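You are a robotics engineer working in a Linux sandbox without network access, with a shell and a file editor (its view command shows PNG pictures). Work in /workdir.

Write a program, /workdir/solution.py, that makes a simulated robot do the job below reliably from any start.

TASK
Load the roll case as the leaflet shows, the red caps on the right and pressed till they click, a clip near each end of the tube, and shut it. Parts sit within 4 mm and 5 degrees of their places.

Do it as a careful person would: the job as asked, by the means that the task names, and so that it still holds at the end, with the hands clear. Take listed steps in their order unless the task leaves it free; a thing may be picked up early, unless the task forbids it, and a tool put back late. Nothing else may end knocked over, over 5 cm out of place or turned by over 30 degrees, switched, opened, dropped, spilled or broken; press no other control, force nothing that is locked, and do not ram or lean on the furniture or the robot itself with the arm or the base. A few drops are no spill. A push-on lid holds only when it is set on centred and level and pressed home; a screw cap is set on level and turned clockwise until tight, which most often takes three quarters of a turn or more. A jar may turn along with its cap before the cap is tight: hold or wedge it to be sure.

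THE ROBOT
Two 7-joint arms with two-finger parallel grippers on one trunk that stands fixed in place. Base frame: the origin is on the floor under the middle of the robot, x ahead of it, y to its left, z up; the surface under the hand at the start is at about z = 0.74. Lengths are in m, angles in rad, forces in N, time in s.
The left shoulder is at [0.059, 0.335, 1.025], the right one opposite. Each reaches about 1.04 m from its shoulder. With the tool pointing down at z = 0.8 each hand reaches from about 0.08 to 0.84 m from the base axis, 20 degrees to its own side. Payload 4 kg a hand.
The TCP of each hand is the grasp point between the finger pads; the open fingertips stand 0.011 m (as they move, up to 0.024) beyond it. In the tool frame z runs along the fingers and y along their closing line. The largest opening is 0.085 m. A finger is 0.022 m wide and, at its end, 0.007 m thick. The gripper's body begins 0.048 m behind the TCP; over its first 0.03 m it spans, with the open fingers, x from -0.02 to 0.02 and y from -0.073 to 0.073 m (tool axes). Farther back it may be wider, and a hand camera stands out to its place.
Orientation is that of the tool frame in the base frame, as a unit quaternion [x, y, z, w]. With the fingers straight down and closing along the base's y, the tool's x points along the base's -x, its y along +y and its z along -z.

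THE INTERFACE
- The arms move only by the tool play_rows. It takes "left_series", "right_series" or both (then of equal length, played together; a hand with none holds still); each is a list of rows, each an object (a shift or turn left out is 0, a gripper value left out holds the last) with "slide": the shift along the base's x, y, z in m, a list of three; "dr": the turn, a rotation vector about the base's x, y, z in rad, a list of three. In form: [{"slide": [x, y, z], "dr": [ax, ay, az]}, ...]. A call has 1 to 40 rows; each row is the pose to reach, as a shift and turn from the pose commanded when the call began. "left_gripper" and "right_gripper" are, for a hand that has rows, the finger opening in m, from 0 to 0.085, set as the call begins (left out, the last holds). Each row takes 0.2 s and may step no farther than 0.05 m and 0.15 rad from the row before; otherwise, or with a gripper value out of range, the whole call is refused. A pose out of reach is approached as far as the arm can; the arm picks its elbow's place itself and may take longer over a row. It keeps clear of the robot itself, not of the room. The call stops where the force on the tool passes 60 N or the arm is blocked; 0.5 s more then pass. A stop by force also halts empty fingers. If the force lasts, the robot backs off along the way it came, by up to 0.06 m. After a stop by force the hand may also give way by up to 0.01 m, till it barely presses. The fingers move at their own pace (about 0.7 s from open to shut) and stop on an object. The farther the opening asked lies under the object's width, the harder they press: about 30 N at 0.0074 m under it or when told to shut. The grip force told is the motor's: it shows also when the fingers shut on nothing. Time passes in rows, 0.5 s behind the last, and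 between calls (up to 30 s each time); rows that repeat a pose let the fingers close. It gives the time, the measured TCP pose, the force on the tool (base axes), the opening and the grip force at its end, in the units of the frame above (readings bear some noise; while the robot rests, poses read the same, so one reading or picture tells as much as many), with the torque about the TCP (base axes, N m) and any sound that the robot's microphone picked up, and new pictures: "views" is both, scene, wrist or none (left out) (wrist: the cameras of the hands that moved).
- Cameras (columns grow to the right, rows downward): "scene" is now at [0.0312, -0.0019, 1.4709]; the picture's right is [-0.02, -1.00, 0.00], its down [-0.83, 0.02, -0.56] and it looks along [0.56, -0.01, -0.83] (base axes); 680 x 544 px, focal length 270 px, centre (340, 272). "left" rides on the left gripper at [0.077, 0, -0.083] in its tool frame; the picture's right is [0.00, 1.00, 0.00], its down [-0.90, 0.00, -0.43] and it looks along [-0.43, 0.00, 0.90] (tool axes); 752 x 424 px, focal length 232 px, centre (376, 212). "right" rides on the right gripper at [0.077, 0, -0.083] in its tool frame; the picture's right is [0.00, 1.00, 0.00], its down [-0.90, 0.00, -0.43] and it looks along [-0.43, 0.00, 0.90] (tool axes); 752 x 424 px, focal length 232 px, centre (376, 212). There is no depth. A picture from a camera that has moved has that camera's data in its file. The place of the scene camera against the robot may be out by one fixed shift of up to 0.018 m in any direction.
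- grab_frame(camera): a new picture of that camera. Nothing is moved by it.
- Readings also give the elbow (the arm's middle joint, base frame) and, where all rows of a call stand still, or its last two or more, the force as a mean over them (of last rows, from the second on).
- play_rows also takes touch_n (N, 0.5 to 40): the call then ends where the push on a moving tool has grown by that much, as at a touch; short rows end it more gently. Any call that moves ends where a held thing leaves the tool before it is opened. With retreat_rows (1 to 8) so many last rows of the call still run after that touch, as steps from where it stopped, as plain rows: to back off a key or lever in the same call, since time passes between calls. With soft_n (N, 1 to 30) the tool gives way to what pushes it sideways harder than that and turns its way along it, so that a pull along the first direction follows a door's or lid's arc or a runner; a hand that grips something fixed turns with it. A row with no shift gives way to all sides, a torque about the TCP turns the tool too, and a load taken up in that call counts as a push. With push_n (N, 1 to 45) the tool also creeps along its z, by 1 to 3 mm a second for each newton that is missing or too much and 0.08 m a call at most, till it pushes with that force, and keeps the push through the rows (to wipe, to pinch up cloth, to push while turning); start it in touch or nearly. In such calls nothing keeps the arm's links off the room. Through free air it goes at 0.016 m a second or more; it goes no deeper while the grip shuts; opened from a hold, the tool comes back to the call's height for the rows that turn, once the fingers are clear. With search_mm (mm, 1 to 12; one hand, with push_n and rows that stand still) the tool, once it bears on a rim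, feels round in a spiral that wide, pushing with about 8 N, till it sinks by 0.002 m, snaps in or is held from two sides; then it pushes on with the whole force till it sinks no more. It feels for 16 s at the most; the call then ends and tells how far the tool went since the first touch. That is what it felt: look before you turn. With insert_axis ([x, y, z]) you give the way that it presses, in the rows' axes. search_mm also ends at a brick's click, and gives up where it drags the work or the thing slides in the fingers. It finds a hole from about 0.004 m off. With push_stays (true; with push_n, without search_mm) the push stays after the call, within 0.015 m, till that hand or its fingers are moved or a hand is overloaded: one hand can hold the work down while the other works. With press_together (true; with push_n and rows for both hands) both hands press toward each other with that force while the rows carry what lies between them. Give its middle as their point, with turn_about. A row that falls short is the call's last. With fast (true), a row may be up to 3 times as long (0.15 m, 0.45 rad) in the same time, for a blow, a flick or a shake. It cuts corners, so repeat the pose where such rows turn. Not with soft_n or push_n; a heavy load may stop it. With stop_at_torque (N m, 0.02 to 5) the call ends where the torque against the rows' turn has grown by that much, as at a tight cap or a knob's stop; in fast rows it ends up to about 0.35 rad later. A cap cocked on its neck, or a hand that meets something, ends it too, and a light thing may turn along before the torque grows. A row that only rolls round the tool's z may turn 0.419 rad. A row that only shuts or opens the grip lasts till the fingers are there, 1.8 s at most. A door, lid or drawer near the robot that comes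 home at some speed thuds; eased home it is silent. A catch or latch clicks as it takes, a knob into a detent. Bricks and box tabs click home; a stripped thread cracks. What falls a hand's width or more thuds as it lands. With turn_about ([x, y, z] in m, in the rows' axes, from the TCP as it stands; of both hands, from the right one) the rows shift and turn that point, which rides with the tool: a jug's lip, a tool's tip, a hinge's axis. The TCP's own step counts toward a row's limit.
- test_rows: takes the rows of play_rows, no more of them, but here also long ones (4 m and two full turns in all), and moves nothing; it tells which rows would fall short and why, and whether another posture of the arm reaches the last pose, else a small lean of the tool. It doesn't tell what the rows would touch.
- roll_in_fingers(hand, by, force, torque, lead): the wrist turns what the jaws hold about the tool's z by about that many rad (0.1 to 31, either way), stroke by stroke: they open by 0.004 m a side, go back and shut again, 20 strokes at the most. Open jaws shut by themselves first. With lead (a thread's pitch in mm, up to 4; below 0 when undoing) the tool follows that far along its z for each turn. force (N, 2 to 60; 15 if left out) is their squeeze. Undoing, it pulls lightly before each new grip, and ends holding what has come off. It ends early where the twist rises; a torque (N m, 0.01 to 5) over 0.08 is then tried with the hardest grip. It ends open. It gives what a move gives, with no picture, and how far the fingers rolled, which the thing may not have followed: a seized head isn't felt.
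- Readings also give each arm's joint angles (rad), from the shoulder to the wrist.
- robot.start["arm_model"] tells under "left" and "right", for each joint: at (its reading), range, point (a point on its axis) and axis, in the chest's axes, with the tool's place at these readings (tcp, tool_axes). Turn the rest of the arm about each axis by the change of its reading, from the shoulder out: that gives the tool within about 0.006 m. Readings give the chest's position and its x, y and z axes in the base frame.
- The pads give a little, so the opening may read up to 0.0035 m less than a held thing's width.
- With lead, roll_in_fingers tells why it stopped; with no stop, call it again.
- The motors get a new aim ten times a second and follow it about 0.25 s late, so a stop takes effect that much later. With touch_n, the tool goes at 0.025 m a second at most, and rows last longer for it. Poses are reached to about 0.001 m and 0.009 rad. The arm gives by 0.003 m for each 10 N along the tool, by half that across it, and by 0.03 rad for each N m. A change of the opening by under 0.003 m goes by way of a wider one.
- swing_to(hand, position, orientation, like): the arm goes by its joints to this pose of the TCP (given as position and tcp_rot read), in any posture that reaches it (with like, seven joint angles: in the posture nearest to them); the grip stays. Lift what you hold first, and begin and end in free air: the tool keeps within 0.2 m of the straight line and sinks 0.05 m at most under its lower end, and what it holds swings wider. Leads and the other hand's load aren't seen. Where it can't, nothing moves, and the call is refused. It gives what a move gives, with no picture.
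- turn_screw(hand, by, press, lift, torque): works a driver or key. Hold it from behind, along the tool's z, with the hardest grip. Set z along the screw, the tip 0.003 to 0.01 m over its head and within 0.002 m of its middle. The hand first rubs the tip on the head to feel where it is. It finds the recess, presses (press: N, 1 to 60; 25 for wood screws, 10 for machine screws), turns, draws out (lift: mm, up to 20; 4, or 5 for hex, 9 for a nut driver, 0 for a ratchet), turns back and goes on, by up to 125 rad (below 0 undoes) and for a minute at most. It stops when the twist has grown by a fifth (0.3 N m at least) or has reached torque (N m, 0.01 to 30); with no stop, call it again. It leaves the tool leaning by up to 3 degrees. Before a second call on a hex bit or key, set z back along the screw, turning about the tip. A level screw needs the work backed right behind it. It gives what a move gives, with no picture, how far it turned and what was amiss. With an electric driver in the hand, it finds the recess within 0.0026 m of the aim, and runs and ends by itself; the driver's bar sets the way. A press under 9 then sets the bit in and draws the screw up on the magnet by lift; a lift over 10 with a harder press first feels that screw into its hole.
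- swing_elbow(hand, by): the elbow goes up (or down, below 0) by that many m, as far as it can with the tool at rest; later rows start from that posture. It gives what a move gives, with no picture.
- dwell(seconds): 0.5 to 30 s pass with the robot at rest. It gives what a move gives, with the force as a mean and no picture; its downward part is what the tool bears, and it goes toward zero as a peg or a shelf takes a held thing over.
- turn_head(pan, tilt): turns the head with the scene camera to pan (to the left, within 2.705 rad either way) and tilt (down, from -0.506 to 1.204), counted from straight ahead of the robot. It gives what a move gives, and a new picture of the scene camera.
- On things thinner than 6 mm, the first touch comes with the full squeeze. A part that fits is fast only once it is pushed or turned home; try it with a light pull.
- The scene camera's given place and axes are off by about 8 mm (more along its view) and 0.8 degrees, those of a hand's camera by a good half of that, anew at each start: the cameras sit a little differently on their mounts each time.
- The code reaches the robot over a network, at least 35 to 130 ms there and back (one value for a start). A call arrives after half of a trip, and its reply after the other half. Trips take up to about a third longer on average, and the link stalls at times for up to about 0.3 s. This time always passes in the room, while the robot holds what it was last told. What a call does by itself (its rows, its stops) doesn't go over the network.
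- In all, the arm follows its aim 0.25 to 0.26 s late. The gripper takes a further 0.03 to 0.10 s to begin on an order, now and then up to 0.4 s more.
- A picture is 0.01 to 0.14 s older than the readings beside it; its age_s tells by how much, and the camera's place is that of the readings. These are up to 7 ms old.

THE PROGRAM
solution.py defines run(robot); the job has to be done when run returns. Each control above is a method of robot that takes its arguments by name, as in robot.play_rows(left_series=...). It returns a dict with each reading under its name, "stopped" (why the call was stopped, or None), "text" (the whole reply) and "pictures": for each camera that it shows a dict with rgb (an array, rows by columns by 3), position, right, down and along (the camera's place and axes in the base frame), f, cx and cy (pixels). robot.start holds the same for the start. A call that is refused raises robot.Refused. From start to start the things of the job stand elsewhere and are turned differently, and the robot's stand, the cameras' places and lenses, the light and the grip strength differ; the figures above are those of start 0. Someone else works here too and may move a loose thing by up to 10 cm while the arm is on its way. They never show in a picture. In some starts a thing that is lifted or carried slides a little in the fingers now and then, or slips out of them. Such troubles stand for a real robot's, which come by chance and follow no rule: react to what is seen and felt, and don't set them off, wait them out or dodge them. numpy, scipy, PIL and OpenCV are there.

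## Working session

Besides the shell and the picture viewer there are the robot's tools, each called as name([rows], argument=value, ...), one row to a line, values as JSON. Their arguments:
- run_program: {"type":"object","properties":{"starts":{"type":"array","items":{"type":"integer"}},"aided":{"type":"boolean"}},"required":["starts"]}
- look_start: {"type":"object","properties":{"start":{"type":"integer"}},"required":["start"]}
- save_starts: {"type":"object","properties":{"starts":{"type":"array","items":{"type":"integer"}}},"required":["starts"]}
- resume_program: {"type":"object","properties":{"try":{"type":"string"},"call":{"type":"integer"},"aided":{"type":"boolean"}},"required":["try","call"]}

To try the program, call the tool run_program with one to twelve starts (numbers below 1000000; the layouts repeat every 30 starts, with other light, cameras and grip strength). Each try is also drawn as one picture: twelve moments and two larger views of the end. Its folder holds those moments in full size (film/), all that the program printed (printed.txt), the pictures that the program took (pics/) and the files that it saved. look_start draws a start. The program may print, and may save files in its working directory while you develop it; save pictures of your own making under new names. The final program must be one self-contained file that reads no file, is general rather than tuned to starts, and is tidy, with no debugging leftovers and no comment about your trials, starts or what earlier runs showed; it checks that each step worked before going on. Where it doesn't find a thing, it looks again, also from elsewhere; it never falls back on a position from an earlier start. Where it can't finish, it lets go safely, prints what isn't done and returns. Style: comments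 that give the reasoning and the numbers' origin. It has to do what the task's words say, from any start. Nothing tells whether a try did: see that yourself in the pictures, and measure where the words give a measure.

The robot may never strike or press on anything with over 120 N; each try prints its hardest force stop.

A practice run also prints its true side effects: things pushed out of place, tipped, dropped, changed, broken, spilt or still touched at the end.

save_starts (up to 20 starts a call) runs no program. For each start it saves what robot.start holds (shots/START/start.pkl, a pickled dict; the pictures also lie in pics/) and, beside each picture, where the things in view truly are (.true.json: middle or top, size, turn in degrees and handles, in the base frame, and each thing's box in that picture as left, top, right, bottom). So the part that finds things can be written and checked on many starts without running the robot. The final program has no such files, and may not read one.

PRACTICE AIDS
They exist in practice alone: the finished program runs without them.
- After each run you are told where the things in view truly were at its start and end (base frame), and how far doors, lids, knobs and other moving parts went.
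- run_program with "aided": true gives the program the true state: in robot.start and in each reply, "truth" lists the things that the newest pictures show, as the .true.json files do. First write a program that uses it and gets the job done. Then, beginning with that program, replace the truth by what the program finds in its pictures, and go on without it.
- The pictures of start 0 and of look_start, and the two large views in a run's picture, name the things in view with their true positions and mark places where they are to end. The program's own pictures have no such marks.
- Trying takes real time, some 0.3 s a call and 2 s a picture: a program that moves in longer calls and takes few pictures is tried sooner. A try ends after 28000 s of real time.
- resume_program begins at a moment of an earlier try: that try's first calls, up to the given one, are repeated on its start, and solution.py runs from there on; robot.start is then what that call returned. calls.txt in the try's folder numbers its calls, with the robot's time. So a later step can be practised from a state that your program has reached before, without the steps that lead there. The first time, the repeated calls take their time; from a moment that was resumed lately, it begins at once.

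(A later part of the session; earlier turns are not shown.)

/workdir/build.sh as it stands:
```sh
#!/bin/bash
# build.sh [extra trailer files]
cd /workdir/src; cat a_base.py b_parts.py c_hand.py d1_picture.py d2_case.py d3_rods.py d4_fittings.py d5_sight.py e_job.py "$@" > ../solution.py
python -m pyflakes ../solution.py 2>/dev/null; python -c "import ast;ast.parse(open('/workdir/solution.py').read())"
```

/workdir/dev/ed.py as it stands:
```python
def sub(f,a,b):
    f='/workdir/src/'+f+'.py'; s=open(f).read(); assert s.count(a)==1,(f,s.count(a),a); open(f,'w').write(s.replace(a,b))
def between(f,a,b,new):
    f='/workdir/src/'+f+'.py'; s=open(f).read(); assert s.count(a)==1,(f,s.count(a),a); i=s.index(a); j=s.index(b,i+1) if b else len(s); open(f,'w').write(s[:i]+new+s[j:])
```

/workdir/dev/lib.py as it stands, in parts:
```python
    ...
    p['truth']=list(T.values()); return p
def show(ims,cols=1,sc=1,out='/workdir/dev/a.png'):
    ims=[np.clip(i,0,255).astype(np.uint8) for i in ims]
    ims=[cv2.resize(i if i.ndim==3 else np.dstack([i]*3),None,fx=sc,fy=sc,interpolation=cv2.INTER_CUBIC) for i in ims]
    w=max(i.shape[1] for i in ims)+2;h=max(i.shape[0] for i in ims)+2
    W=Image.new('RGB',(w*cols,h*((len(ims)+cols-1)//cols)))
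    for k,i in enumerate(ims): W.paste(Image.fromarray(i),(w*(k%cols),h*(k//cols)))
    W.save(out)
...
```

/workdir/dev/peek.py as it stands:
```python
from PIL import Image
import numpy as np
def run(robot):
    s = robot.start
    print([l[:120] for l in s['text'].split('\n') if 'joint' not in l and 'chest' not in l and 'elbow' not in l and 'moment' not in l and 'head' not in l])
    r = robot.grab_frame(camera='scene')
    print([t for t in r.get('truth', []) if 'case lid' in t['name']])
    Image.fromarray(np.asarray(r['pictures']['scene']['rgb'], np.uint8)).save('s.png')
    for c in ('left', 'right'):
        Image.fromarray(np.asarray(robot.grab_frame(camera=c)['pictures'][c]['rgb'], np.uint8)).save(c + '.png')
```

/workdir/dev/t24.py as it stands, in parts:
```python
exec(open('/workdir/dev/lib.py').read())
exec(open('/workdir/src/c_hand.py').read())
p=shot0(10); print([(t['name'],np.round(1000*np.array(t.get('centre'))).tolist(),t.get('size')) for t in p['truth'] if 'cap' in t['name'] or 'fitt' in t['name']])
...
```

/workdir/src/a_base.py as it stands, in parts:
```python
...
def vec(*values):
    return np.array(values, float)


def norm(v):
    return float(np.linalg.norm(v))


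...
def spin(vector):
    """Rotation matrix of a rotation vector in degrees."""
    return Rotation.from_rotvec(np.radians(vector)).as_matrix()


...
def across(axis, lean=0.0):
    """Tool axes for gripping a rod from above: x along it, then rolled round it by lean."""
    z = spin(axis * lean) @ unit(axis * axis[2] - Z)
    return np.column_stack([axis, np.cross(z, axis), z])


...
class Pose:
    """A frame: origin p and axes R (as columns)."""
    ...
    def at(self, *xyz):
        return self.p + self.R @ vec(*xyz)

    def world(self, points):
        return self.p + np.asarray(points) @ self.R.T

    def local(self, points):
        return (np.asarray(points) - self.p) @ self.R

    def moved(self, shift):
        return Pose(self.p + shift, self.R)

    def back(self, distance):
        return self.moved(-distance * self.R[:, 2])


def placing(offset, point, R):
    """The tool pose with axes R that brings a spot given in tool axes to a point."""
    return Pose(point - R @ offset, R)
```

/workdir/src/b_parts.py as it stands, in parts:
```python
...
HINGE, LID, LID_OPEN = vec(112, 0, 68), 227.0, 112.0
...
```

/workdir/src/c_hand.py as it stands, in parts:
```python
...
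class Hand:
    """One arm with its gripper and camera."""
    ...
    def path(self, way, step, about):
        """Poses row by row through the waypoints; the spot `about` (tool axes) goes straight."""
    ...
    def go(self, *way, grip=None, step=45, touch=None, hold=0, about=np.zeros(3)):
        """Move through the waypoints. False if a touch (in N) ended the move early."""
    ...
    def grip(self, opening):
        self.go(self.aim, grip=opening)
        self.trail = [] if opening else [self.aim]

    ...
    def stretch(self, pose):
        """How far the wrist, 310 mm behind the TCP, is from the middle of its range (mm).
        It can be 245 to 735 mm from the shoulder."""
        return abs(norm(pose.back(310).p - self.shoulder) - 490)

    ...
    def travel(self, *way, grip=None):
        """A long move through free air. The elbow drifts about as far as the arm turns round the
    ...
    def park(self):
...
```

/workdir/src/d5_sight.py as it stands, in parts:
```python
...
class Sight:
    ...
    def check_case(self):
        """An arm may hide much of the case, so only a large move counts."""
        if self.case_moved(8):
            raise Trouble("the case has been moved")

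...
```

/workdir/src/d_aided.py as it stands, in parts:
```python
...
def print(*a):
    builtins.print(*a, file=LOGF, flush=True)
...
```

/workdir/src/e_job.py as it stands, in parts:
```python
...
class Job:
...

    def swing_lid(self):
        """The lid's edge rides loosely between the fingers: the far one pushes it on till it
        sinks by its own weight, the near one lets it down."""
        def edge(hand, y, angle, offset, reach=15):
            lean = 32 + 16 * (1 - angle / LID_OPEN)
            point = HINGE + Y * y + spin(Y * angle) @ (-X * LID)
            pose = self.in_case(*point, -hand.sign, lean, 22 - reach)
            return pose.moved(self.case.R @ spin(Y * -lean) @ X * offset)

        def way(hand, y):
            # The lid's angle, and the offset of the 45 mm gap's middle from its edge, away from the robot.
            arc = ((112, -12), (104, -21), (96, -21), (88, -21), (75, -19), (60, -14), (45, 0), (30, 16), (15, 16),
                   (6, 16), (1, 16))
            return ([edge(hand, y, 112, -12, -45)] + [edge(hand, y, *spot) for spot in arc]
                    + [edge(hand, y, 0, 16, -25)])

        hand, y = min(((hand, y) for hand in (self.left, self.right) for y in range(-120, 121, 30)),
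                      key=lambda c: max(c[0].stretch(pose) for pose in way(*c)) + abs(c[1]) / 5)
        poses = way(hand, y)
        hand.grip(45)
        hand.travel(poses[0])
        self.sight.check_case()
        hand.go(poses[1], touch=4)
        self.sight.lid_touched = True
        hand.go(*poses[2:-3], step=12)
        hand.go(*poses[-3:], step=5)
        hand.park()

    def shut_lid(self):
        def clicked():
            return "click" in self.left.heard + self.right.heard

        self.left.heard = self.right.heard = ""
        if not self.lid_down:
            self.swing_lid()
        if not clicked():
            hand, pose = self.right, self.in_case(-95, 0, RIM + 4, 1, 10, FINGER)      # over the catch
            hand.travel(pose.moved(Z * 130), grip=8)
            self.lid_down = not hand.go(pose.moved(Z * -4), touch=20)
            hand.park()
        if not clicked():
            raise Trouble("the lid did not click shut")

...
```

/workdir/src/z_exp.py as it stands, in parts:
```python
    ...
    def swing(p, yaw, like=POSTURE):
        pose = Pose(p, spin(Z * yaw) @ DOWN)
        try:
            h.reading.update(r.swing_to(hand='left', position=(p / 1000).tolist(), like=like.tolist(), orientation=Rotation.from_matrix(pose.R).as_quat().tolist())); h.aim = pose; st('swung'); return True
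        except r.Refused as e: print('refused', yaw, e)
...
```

resume_program(try="053_start11216", call=1124, aided=true)

```text
start 11216: the program ran to its end; ended at 1415 s after 3 calls; force stops 0; side effects: none; picture: runs/055_start11216/film.png
truly, at the start (base frame, m): roll case middle [0.572, 0.015, 0.774], turned -81.0 degrees; clear film roll middle [0.529, 0.342, 0.762], turned -86.0 degrees; aluminium foil roll middle [0.534, 0.272, 0.762], turned -86.0 degrees; parchment roll middle [0.524, 0.412, 0.763], turned -86.0 degrees; roll spindle middle [0.481, -0.214, 0.764], turned -90.0 degrees; roll spindle middle [0.481, -0.262, 0.764], turned -90.0 degrees; roll spindle middle [0.481, -0.31, 0.764], turned -90.0 degrees; guide tube middle [0.48, -0.358, 0.764], turned -90.0 degrees; guide clip middle [0.307, 0.2, 0.755], turned 79.0 degrees; guide clip middle [0.355, 0.08, 0.759], turned -90.0 degrees; spindle cap middle [0.365, 0.028, 0.754], turned 71.0 degrees; spindle cap middle [0.355, -0.018, 0.754], turned 90.0 degrees; spindle cap middle [0.397, -0.148, 0.75], turned 92.0 degrees; spindle tray middle [0.481, -0.286, 0.752], turned -90.0 degrees; roll case lid middle [0.728, 0.039, 0.917], turned to 112.0 degrees (shut 0.0, open 112.0); fittings tray middle [0.355, 0.03, 0.745], turned -90.0 degrees
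truly, at the end (base frame, m): roll case middle [0.572, 0.015, 0.774], turned -81.0 degrees; clear film roll middle [0.534, 0.01, 0.777], turned 9.0 degrees; aluminium foil roll middle [0.593, 0.016, 0.776], turned 8.0 degrees; parchment roll middle [0.648, 0.028, 0.777], turned 9.0 degrees; roll spindle middle [0.649, 0.028, 0.784], turned -171.0 degrees; roll spindle middle [0.593, 0.019, 0.784], turned -172.0 degrees; roll spindle middle [0.535, 0.011, 0.784], turned -172.0 degrees; guide tube middle [0.483, 0.003, 0.792], turned -171.0 degrees; guide clip middle [0.5, -0.11, 0.791], turned -171.0 degrees; guide clip middle [0.467, 0.113, 0.791], turned 9.0 degrees; spindle cap middle [0.561, -0.161, 0.784], turned 8.0 degrees; spindle cap middle [0.618, -0.152, 0.784], turned -164.0 degrees; spindle cap middle [0.675, -0.143, 0.784], turned -171.0 degrees; roll case lid middle [0.729, 0.039, 0.917], turned to 112.0 degrees (shut 0.0, open 112.0); red tea towel middle [0.408, -0.702, 0.758]; fittings tray middle [0.355, 0.03, 0.745], turned -90.0 degrees
truly, parts that move: roll case lid turns from 0 (shut) to 112 (open) degrees: 112 at the start, 112 to 112 on the way, 112 at the end
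['time_s: 1413.9', 'left_position: [0.5473, 0.0743, 1.0042]', 'left_tcp_rot: [0.713, -0.615, 0.222, -0.255]', 'left_ft_force: [0.4, 0.9, 0.8]', 'left_finger_gap: 0.045', 'left_finger_force: 0.0', 'right_position: [0.4006, -0.6016, 1.0688]', 'right_tcp_rot: [0.0, 1.0, 0.001, -0.003]', 'right_ft_force: [-0.6, 0.2, -0.7]', 'right_finger_gap: 0.0854', 'right_finger_force: 0.1']
[{'name': 'roll case lid', 'centre': [0.729, 0.039, 0.917], 'handles': [[0.762, 0.044, 1.017]], 'moves': 'turns', 'axis': [-0.15, 0.99, 0.0], 'pivot': [0.683, 0.032, 0.808], 'now': 112.0, 'shut_open': [0.0, 112.0]}]
```

```bash
cd /workdir && cp solution.py dev/peek.py; cp dev/solution_tidy_1150.py solution.py; ls -d runs/05[4-9]*
```

```text
runs/054_start11216
runs/055_start11216
```

```bash
cd /workdir && python - <<'E'
import sys; sys.path.insert(0,'/workdir/dev')
from lib import *
exec(open('/workdir/src/c_hand.py').read())
case=Pose(vec(572,15,740),spin(Z*8.6))
def in_case(x,y,z,axis,lean,depth): return placing(Z*depth,case.at(x,y,z),across(axis*case.R[:,1],axis*-lean))
def edge(sign,y,angle,offset,reach=15):
    lean=32+16*(1-angle/LID_OPEN); point=HINGE+Y*y+spin(Y*angle)@(-X*LID)
    return in_case(*point,-sign,lean,22-reach).moved(case.R@spin(Y*-lean)@X*offset)
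P=Pose(vec(747.8,103.9,1020.7),Rotation.from_quat([0.727,-0.629,0.18,-0.21]).as_matrix())
print('planned',edge(1,60,112,-12,-45).p,edge(1,60,112,-12).p,'short',P.local(edge(1,60,112,-12).p))
print('edge in tool',P.local(case.world(HINGE+Y*60+spin(Y*112)@(-X*LID))))
ims=[np.array(Image.open('/workdir/runs/054_start11216/s.png').crop((240,80,380,200)).resize((490,420),Image.LANCZOS)),np.array(Image.open('/workdir/runs/054_start11216/left.png').crop((130,0,620,424)))]
show(ims,2)
E
for d in runs/05[01]_* runs/047_*; do grep -A40 "STEP shut_lid" $d/log.txt | grep -A2 "SEE fitcase" | grep "^[lr] #" | tail -1 | cut -c1-60,115-220; done
```

```text
planned [ 712.68   96.96 1068.93] [ 744.12  101.71 1018.05] short [1.64 4.76 0.14]
edge in tool [ 1.57 -7.23  7.16]
l #1426  1763.5 [495. -11. 999.] F[-0.3, 0.5, -0.6] g45.7 q[
l #1092  1395.4 [ 546.   69. 1011.] F[-6.7, 2.9, 12.6] g45.5
r #1245  1548.2 [ 428.   48. 1001.] F[-0.1, 0.4, -1.2] g45.5
r #1096  1434.4 [ 583.  -89. 1001.] F[-0.3, -0.3, -1.2] g45.
r #1059  1346.3 [ 588.  -86. 1000.] F[0.3, -0.8, -1.5] g44.3
l #1220  1481.2 [ 498.  -12. 1002.] F[-0.6, -0.2, -1.1] g45.
r #1302  1579.0 [ 422.   19. 1010.] F[-7.6, -4.4, 12.9] g46.
r #1425  1848.6 [ 482.   22. 1000.] F[-0.6, 1.1, -1.1] g45.3
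l #1087  1402.8 [547.  72. 996.] F[-0.4, 0.4, -1.1] g45.9 q[
l #1206  1574.6 [505.  32. 999.] F[-1.2, -1.0, -1.6] g45.8 q
r #1083  1399.0 [511. -76. 999.] F[0.1, 0.4, -1.0] g45.1 q[0
l #1070  1321.9 [473.  -3. 998.] F[-0.7, 0.2, -1.6] g45.7 q[
r #985  1304.4 [ 565.  -37. 1001.] F[-0.9, -0.8, -0.4] g45.4
r #1087  1399.2 [546. -86. 999.] F[-0.2, -0.2, -1.6] g45.3 q
l #1105  1403.0 [535.  -1. 999.] F[-0.9, -0.3, 0.3] g45.8 q[
r #1140  1409.0 [ 502.   -8. 1001.] F[-0.4, -0.7, -1.6] g45.
r #1175  1491.0 [482. -46. 999.] F[0.0, 0.9, -0.6] g45.2 q[0
r #1026  1309.9 [ 517.  -45. 1001.] F[-1.1, 0.5, -1.0] g44.7
r #1059  1417.1 [ 589. -138. 1001.] F[-0.2, 1.1, -0.6] g45.7
```

View /workdir/dev/a.png

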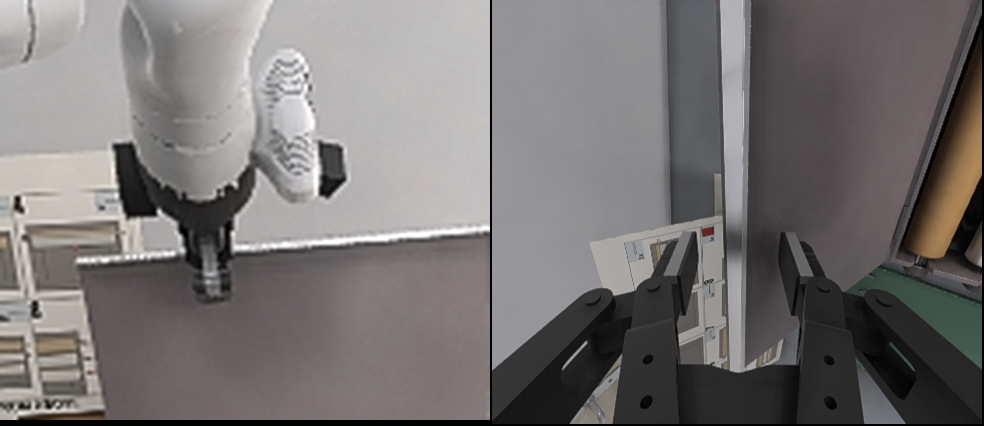

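```bash
cd /workdir && python - <<'E'
import sys; sys.path.insert(0,'dev')
from ed import *
between('e_job','    def swing_lid(self):','    def shut_lid(','''    def swing_lid(self):
        """The lid's edge rides loosely between the fingers: the far one pushes it on till it
        sinks by its own weight, the near one lets it down. The open lid slants against the far
        finger, so that any slack lets its edge run off the fingertip: there the hand reaches
        deeper, and takes up the slack before the swing."""
        def edge(hand, y, angle, offset):
            lean = 32 + 16 * (1 - angle / LID_OPEN)
            point = HINGE + Y * y + spin(Y * angle) @ (-X * LID)
            pose = self.in_case(*point, -hand.sign, lean, min(7, 12 - angle / 10))
            return pose.moved(self.case.R @ spin(Y * -lean) @ X * offset)

        def way(hand, y):
            # The lid's angle, and the offset of the 45 mm gap's middle from its edge, away from the robot.
            arc = [edge(hand, y, *spot) for spot in ((112, -12), (112, -20), (104, -21), (96, -21), (88, -21),
                                                     (75, -19), (60, -14), (45, 0), (30, 16), (15, 16), (6, 16), (1, 16))]
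            return [arc[0].back(66), *arc, edge(hand, y, 0, 16).back(40)]

        hand, y = min(((hand, y) for hand in (self.left, self.right) for y in range(-120, 121, 30)),
                      key=lambda c: max(c[0].stretch(pose) for pose in way(*c)) + abs(c[1]) / 5)
        poses = way(hand, y)
        hand.grip(45)
        hand.travel(poses[0])
        self.sight.check_case()
        hand.go(poses[1], touch=4)
        self.sight.lid_touched = True
        hand.go(poses[2], touch=4)
        hand.go(*poses[3:-3], step=12)
        hand.go(*poses[-3:], step=5)
        hand.park()

''')
sub('e_job','''            arc = [edge(hand, y, *spot) for spot in ((112, -12), (112, -20), (104, -21), (96, -21), (88, -21),
                                                     (75, -19), (60, -14), (45, 0), (30, 16), (15, 16), (6, 16), (1, 16))]
''','''            spots = ((112, -12), (112, -20), (104, -21), (96, -21), (88, -21), (75, -19), (60, -14), (45, 0),
                     (30, 16), (15, 16), (6, 16), (1, 16))
            arc = [edge(hand, y, *spot) for spot in spots]
''')
E
cat > src/z_lid.py <<'E'


ERR = vec(0, 0, 0)
def run(robot):
    job = Job(robot); job.sight.case = Pose(vec(572, 15, 740) + ERR, spin(Z * 8.6))
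    job.left.park()
    old = Hand.play; out = []
    def play(self, poses, origin, **o):
        r = old(self, poses, origin, **o)
        if abs(self.pose.p[1]) < 130: out.append(f"{job.case.local(self.pose.p).round().astype(int)[[0, 2]]} F{norm(self.force):.0f}{'' if r else ' T'} {self.heard[6:30]}")
        return r
    Hand.play = play
    job.swing_lid()
    print(ERR, ' | '.join(out))
E
sed -i 's/^ERR = .*/ERR = vec(5, 0, 2)/' src/z_lid.py; ./build.sh z_lid.py
```

```text
(no output)
```

resume_program(try="053_start11216", call=1124)

```text
start 11216: the program ran to its end; ended at 1461 s after 29 calls; force stops 0; side effects: none; picture: runs/056_start11216/film.png
truly, at the start (base frame, m): roll case middle [0.572, 0.015, 0.774], turned -81.0 degrees; clear film roll middle [0.529, 0.342, 0.762], turned -86.0 degrees; aluminium foil roll middle [0.534, 0.272, 0.762], turned -86.0 degrees; parchment roll middle [0.524, 0.412, 0.763], turned -86.0 degrees; roll spindle middle [0.481, -0.214, 0.764], turned -90.0 degrees; roll spindle middle [0.481, -0.262, 0.764], turned -90.0 degrees; roll spindle middle [0.481, -0.31, 0.764], turned -90.0 degrees; guide tube middle [0.48, -0.358, 0.764], turned -90.0 degrees; guide clip middle [0.307, 0.2, 0.755], turned 79.0 degrees; guide clip middle [0.355, 0.08, 0.759], turned -90.0 degrees; spindle cap middle [0.365, 0.028, 0.754], turned 71.0 degrees; spindle cap middle [0.355, -0.018, 0.754], turned 90.0 degrees; spindle cap middle [0.397, -0.148, 0.75], turned 92.0 degrees; spindle tray middle [0.481, -0.286, 0.752], turned -90.0 degrees; roll case lid middle [0.728, 0.039, 0.917], turned to 112.0 degrees (shut 0.0, open 112.0); fittings tray middle [0.355, 0.03, 0.745], turned -90.0 degrees
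truly, at the end (base frame, m): roll case middle [0.572, 0.015, 0.774], turned -81.0 degrees; clear film roll middle [0.534, 0.01, 0.777], turned 9.0 degrees; aluminium foil roll middle [0.593, 0.016, 0.776], turned 8.0 degrees; parchment roll middle [0.648, 0.028, 0.777], turned 9.0 degrees; roll spindle middle [0.649, 0.028, 0.784], turned -171.0 degrees; roll spindle middle [0.593, 0.019, 0.784], turned -172.0 degrees; roll spindle middle [0.535, 0.011, 0.784], turned -172.0 degrees; guide tube middle [0.483, 0.003, 0.792], turned -171.0 degrees; guide clip middle [0.467, 0.113, 0.791], turned 9.0 degrees; spindle cap middle [0.561, -0.161, 0.784], turned 8.0 degrees; spindle cap middle [0.618, -0.152, 0.784], turned -163.0 degrees; spindle cap middle [0.675, -0.143, 0.784], turned -171.0 degrees; red tea towel middle [0.408, -0.702, 0.758]; blue dish cloth middle [0.64, -0.697, 0.759]; roll tray middle [0.529, 0.342, 0.745], turned -86.0 degrees
truly, parts that move: roll case lid turns from 0 (shut) to 112 (open) degrees: 112 at the start, -0 to 112 on the way, -0 at the end
[5. 0. 2.] [152 326] F1  | [185 274] F1  | [179 269] F0  | [-25 253] F1  | [-101  142] F2  | [-140  111] F1  click
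```

```bash
cd /workdir && sed -i 's/^ERR = .*/ERR = vec(-6, 0, -2)/' src/z_lid.py; ./build.sh z_lid.py
```

```text
(no output)
```

resume_program(try="053_start11216", call=1124)

```text
start 11216: the program ran to its end; ended at 1462 s after 29 calls; force stops 0; side effects: none; picture: runs/057_start11216/film.png
truly, at the start (base frame, m): roll case middle [0.572, 0.015, 0.774], turned -81.0 degrees; clear film roll middle [0.529, 0.342, 0.762], turned -86.0 degrees; aluminium foil roll middle [0.534, 0.272, 0.762], turned -86.0 degrees; parchment roll middle [0.524, 0.412, 0.763], turned -86.0 degrees; roll spindle middle [0.481, -0.214, 0.764], turned -90.0 degrees; roll spindle middle [0.481, -0.262, 0.764], turned -90.0 degrees; roll spindle middle [0.481, -0.31, 0.764], turned -90.0 degrees; guide tube middle [0.48, -0.358, 0.764], turned -90.0 degrees; guide clip middle [0.307, 0.2, 0.755], turned 79.0 degrees; guide clip middle [0.355, 0.08, 0.759], turned -90.0 degrees; spindle cap middle [0.365, 0.028, 0.754], turned 71.0 degrees; spindle cap middle [0.355, -0.018, 0.754], turned 90.0 degrees; spindle cap middle [0.397, -0.148, 0.75], turned 92.0 degrees; spindle tray middle [0.481, -0.286, 0.752], turned -90.0 degrees; roll case lid middle [0.728, 0.039, 0.917], turned to 112.0 degrees (shut 0.0, open 112.0); fittings tray middle [0.355, 0.03, 0.745], turned -90.0 degrees
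truly, at the end (base frame, m): roll case middle [0.572, 0.015, 0.774], turned -81.0 degrees; clear film roll middle [0.534, 0.01, 0.777], turned 9.0 degrees; aluminium foil roll middle [0.593, 0.016, 0.776], turned 8.0 degrees; parchment roll middle [0.648, 0.028, 0.777], turned 9.0 degrees; roll spindle middle [0.649, 0.028, 0.784], turned -171.0 degrees; roll spindle middle [0.593, 0.019, 0.784], turned -172.0 degrees; roll spindle middle [0.535, 0.011, 0.784], turned -172.0 degrees; guide tube middle [0.483, 0.003, 0.792], turned -171.0 degrees; guide clip middle [0.467, 0.113, 0.791], turned 9.0 degrees; spindle cap middle [0.561, -0.161, 0.784], turned 8.0 degrees; spindle cap middle [0.618, -0.152, 0.784], turned -163.0 degrees; spindle cap middle [0.675, -0.143, 0.784], turned -171.0 degrees; red tea towel middle [0.408, -0.702, 0.758]; blue dish cloth middle [0.64, -0.697, 0.759]; roll tray middle [0.529, 0.342, 0.745], turned -86.0 degrees
truly, parts that move: roll case lid turns from 0 (shut) to 112 (open) degrees: 112 at the start, -0 to 112 on the way, -0 at the end
[-6.  0. -2.] [152 325] F1  | [185 274] F1  | [181 271] F3 T  | [-24 252] F2  | [-101  140] F2  | [-139  110] F0  click
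```

```bash
cd /workdir && ./build.sh; python dev/lint.py
```

```text
long []
[]
1586
```

```bash
cd /workdir && ./build.sh && python dev/lint.py; wc -l solution.py; ls; grep -n "def swing_lid" -A70 solution.py
```

```text
long []
[]
1586
1585 solution.py
build.sh
dev
pics
runs
shots
solution.py
src
src_023
start0
1478:    def swing_lid(self):
1479-        """The lid's edge rides loosely between the fingers: the far one pushes it on till it
1480-        sinks by its own weight, the near one lets it down. The open lid slants against the far
1481-        finger, so that any slack lets its edge run off the fingertip: there the hand reaches
1482-        deeper, and takes up the slack before the swing."""
1483-        def edge(hand, y, angle, offset):
1484-            lean = 32 + 16 * (1 - angle / LID_OPEN)
1485-            point = HINGE + Y * y + spin(Y * angle) @ (-X * LID)
1486-            pose = self.in_case(*point, -hand.sign, lean, min(7, 12 - angle / 10))
1487-            return pose.moved(self.case.R @ spin(Y * -lean) @ X * offset)
1488-
1489-        def way(hand, y):
1490-            # The lid's angle, and the offset of the 45 mm gap's middle from its edge, away from the robot.
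1491-            spots = ((112, -12), (112, -20), (104, -21), (96, -21), (88, -21), (75, -19), (60, -14), (45, 0),
1492-                     (30, 16), (15, 16), (6, 16), (1, 16))
1493-            arc = [edge(hand, y, *spot) for spot in spots]
1494-            return [arc[0].back(66), *arc, edge(hand, y, 0, 16).back(40)]
1495-
1496-        hand, y = min(((hand, y) for hand in (self.left, self.right) for y in range(-120, 121, 30)),
1497-                      key=lambda c: max(c[0].stretch(pose) for pose in way(*c)) + abs(c[1]) / 5)
1498-        poses = way(hand, y)
1499-        hand.grip(45)
1500-        hand.travel(poses[0])
1501-        self.sight.check_case()
1502-        hand.go(poses[1], touch=4)
1503-        self.sight.lid_touched = True
1504-        hand.go(poses[2], touch=4)
1505-        hand.go(*poses[3:-3], step=12)
1506-        hand.go(*poses[-3:], step=5)
1507-        hand.park()
1508-
1509-    def shut_lid(self):
1510-        def clicked():
1511-            return "click" in self.left.heard + self.right.heard
1512-
1513-        self.left.heard = self.right.heard = ""
1514-        if not self.lid_down:
1515-            self.swing_lid()
1516-        if not clicked():
1517-            hand, pose = self.right, self.in_case(-95, 0, RIM + 4, 1, 10, FINGER)      # over the catch
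1518-            hand.travel(pose.moved(Z * 130), grip=8)
1519-            self.lid_down = not hand.go(pose.moved(Z * -4), touch=20)
1520-            hand.park()
1521-        if not clicked():
1522-            raise Trouble("the lid did not click shut")
1523-
1524-    # ------------------------------------------------------------ the whole
1525-
1526-    def withdraw(self, hand):
1527-        """Put back what a hand holds, the way it came, and take the hand aside."""
1528-        way, hand.trail = hand.trail[::-1], []
1529-        try:
1530-            if way and hand.gap > 5:
1531-                hand.go(*way[:-2], step=48)
1532-                hand.go(*way[-2:], touch=4)
1533-        except self.troubles:               # the way back is barred: set it down where it is
1534-            hand.go(hand.aim.moved(Z * (TABLE + FINGER - hand.aim.p[2])), touch=4)
1535-        hand.grip(min(85, hand.gap + 9))
1536-        if hand.aim.p[2] < TABLE + 150:
1537-            hand.go(hand.aim.back(50))
1538-        hand.park()
1539-
1540-    def clear_away(self, hands):
1541-        """An empty hand goes first: it may be in the other's way back. One that is held up tries again."""
1542-        for hand in 2 * sorted(hands, key=lambda hand: bool(hand.trail)):
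1543-            if hand.trail or not hand.parked:
1544-                with suppress(*self.troubles):
1545-                    self.withdraw(hand)
1546-        if not all(hand.parked for hand in hands):
1547-            raise Trouble("a hand cannot get clear")
1548-
```

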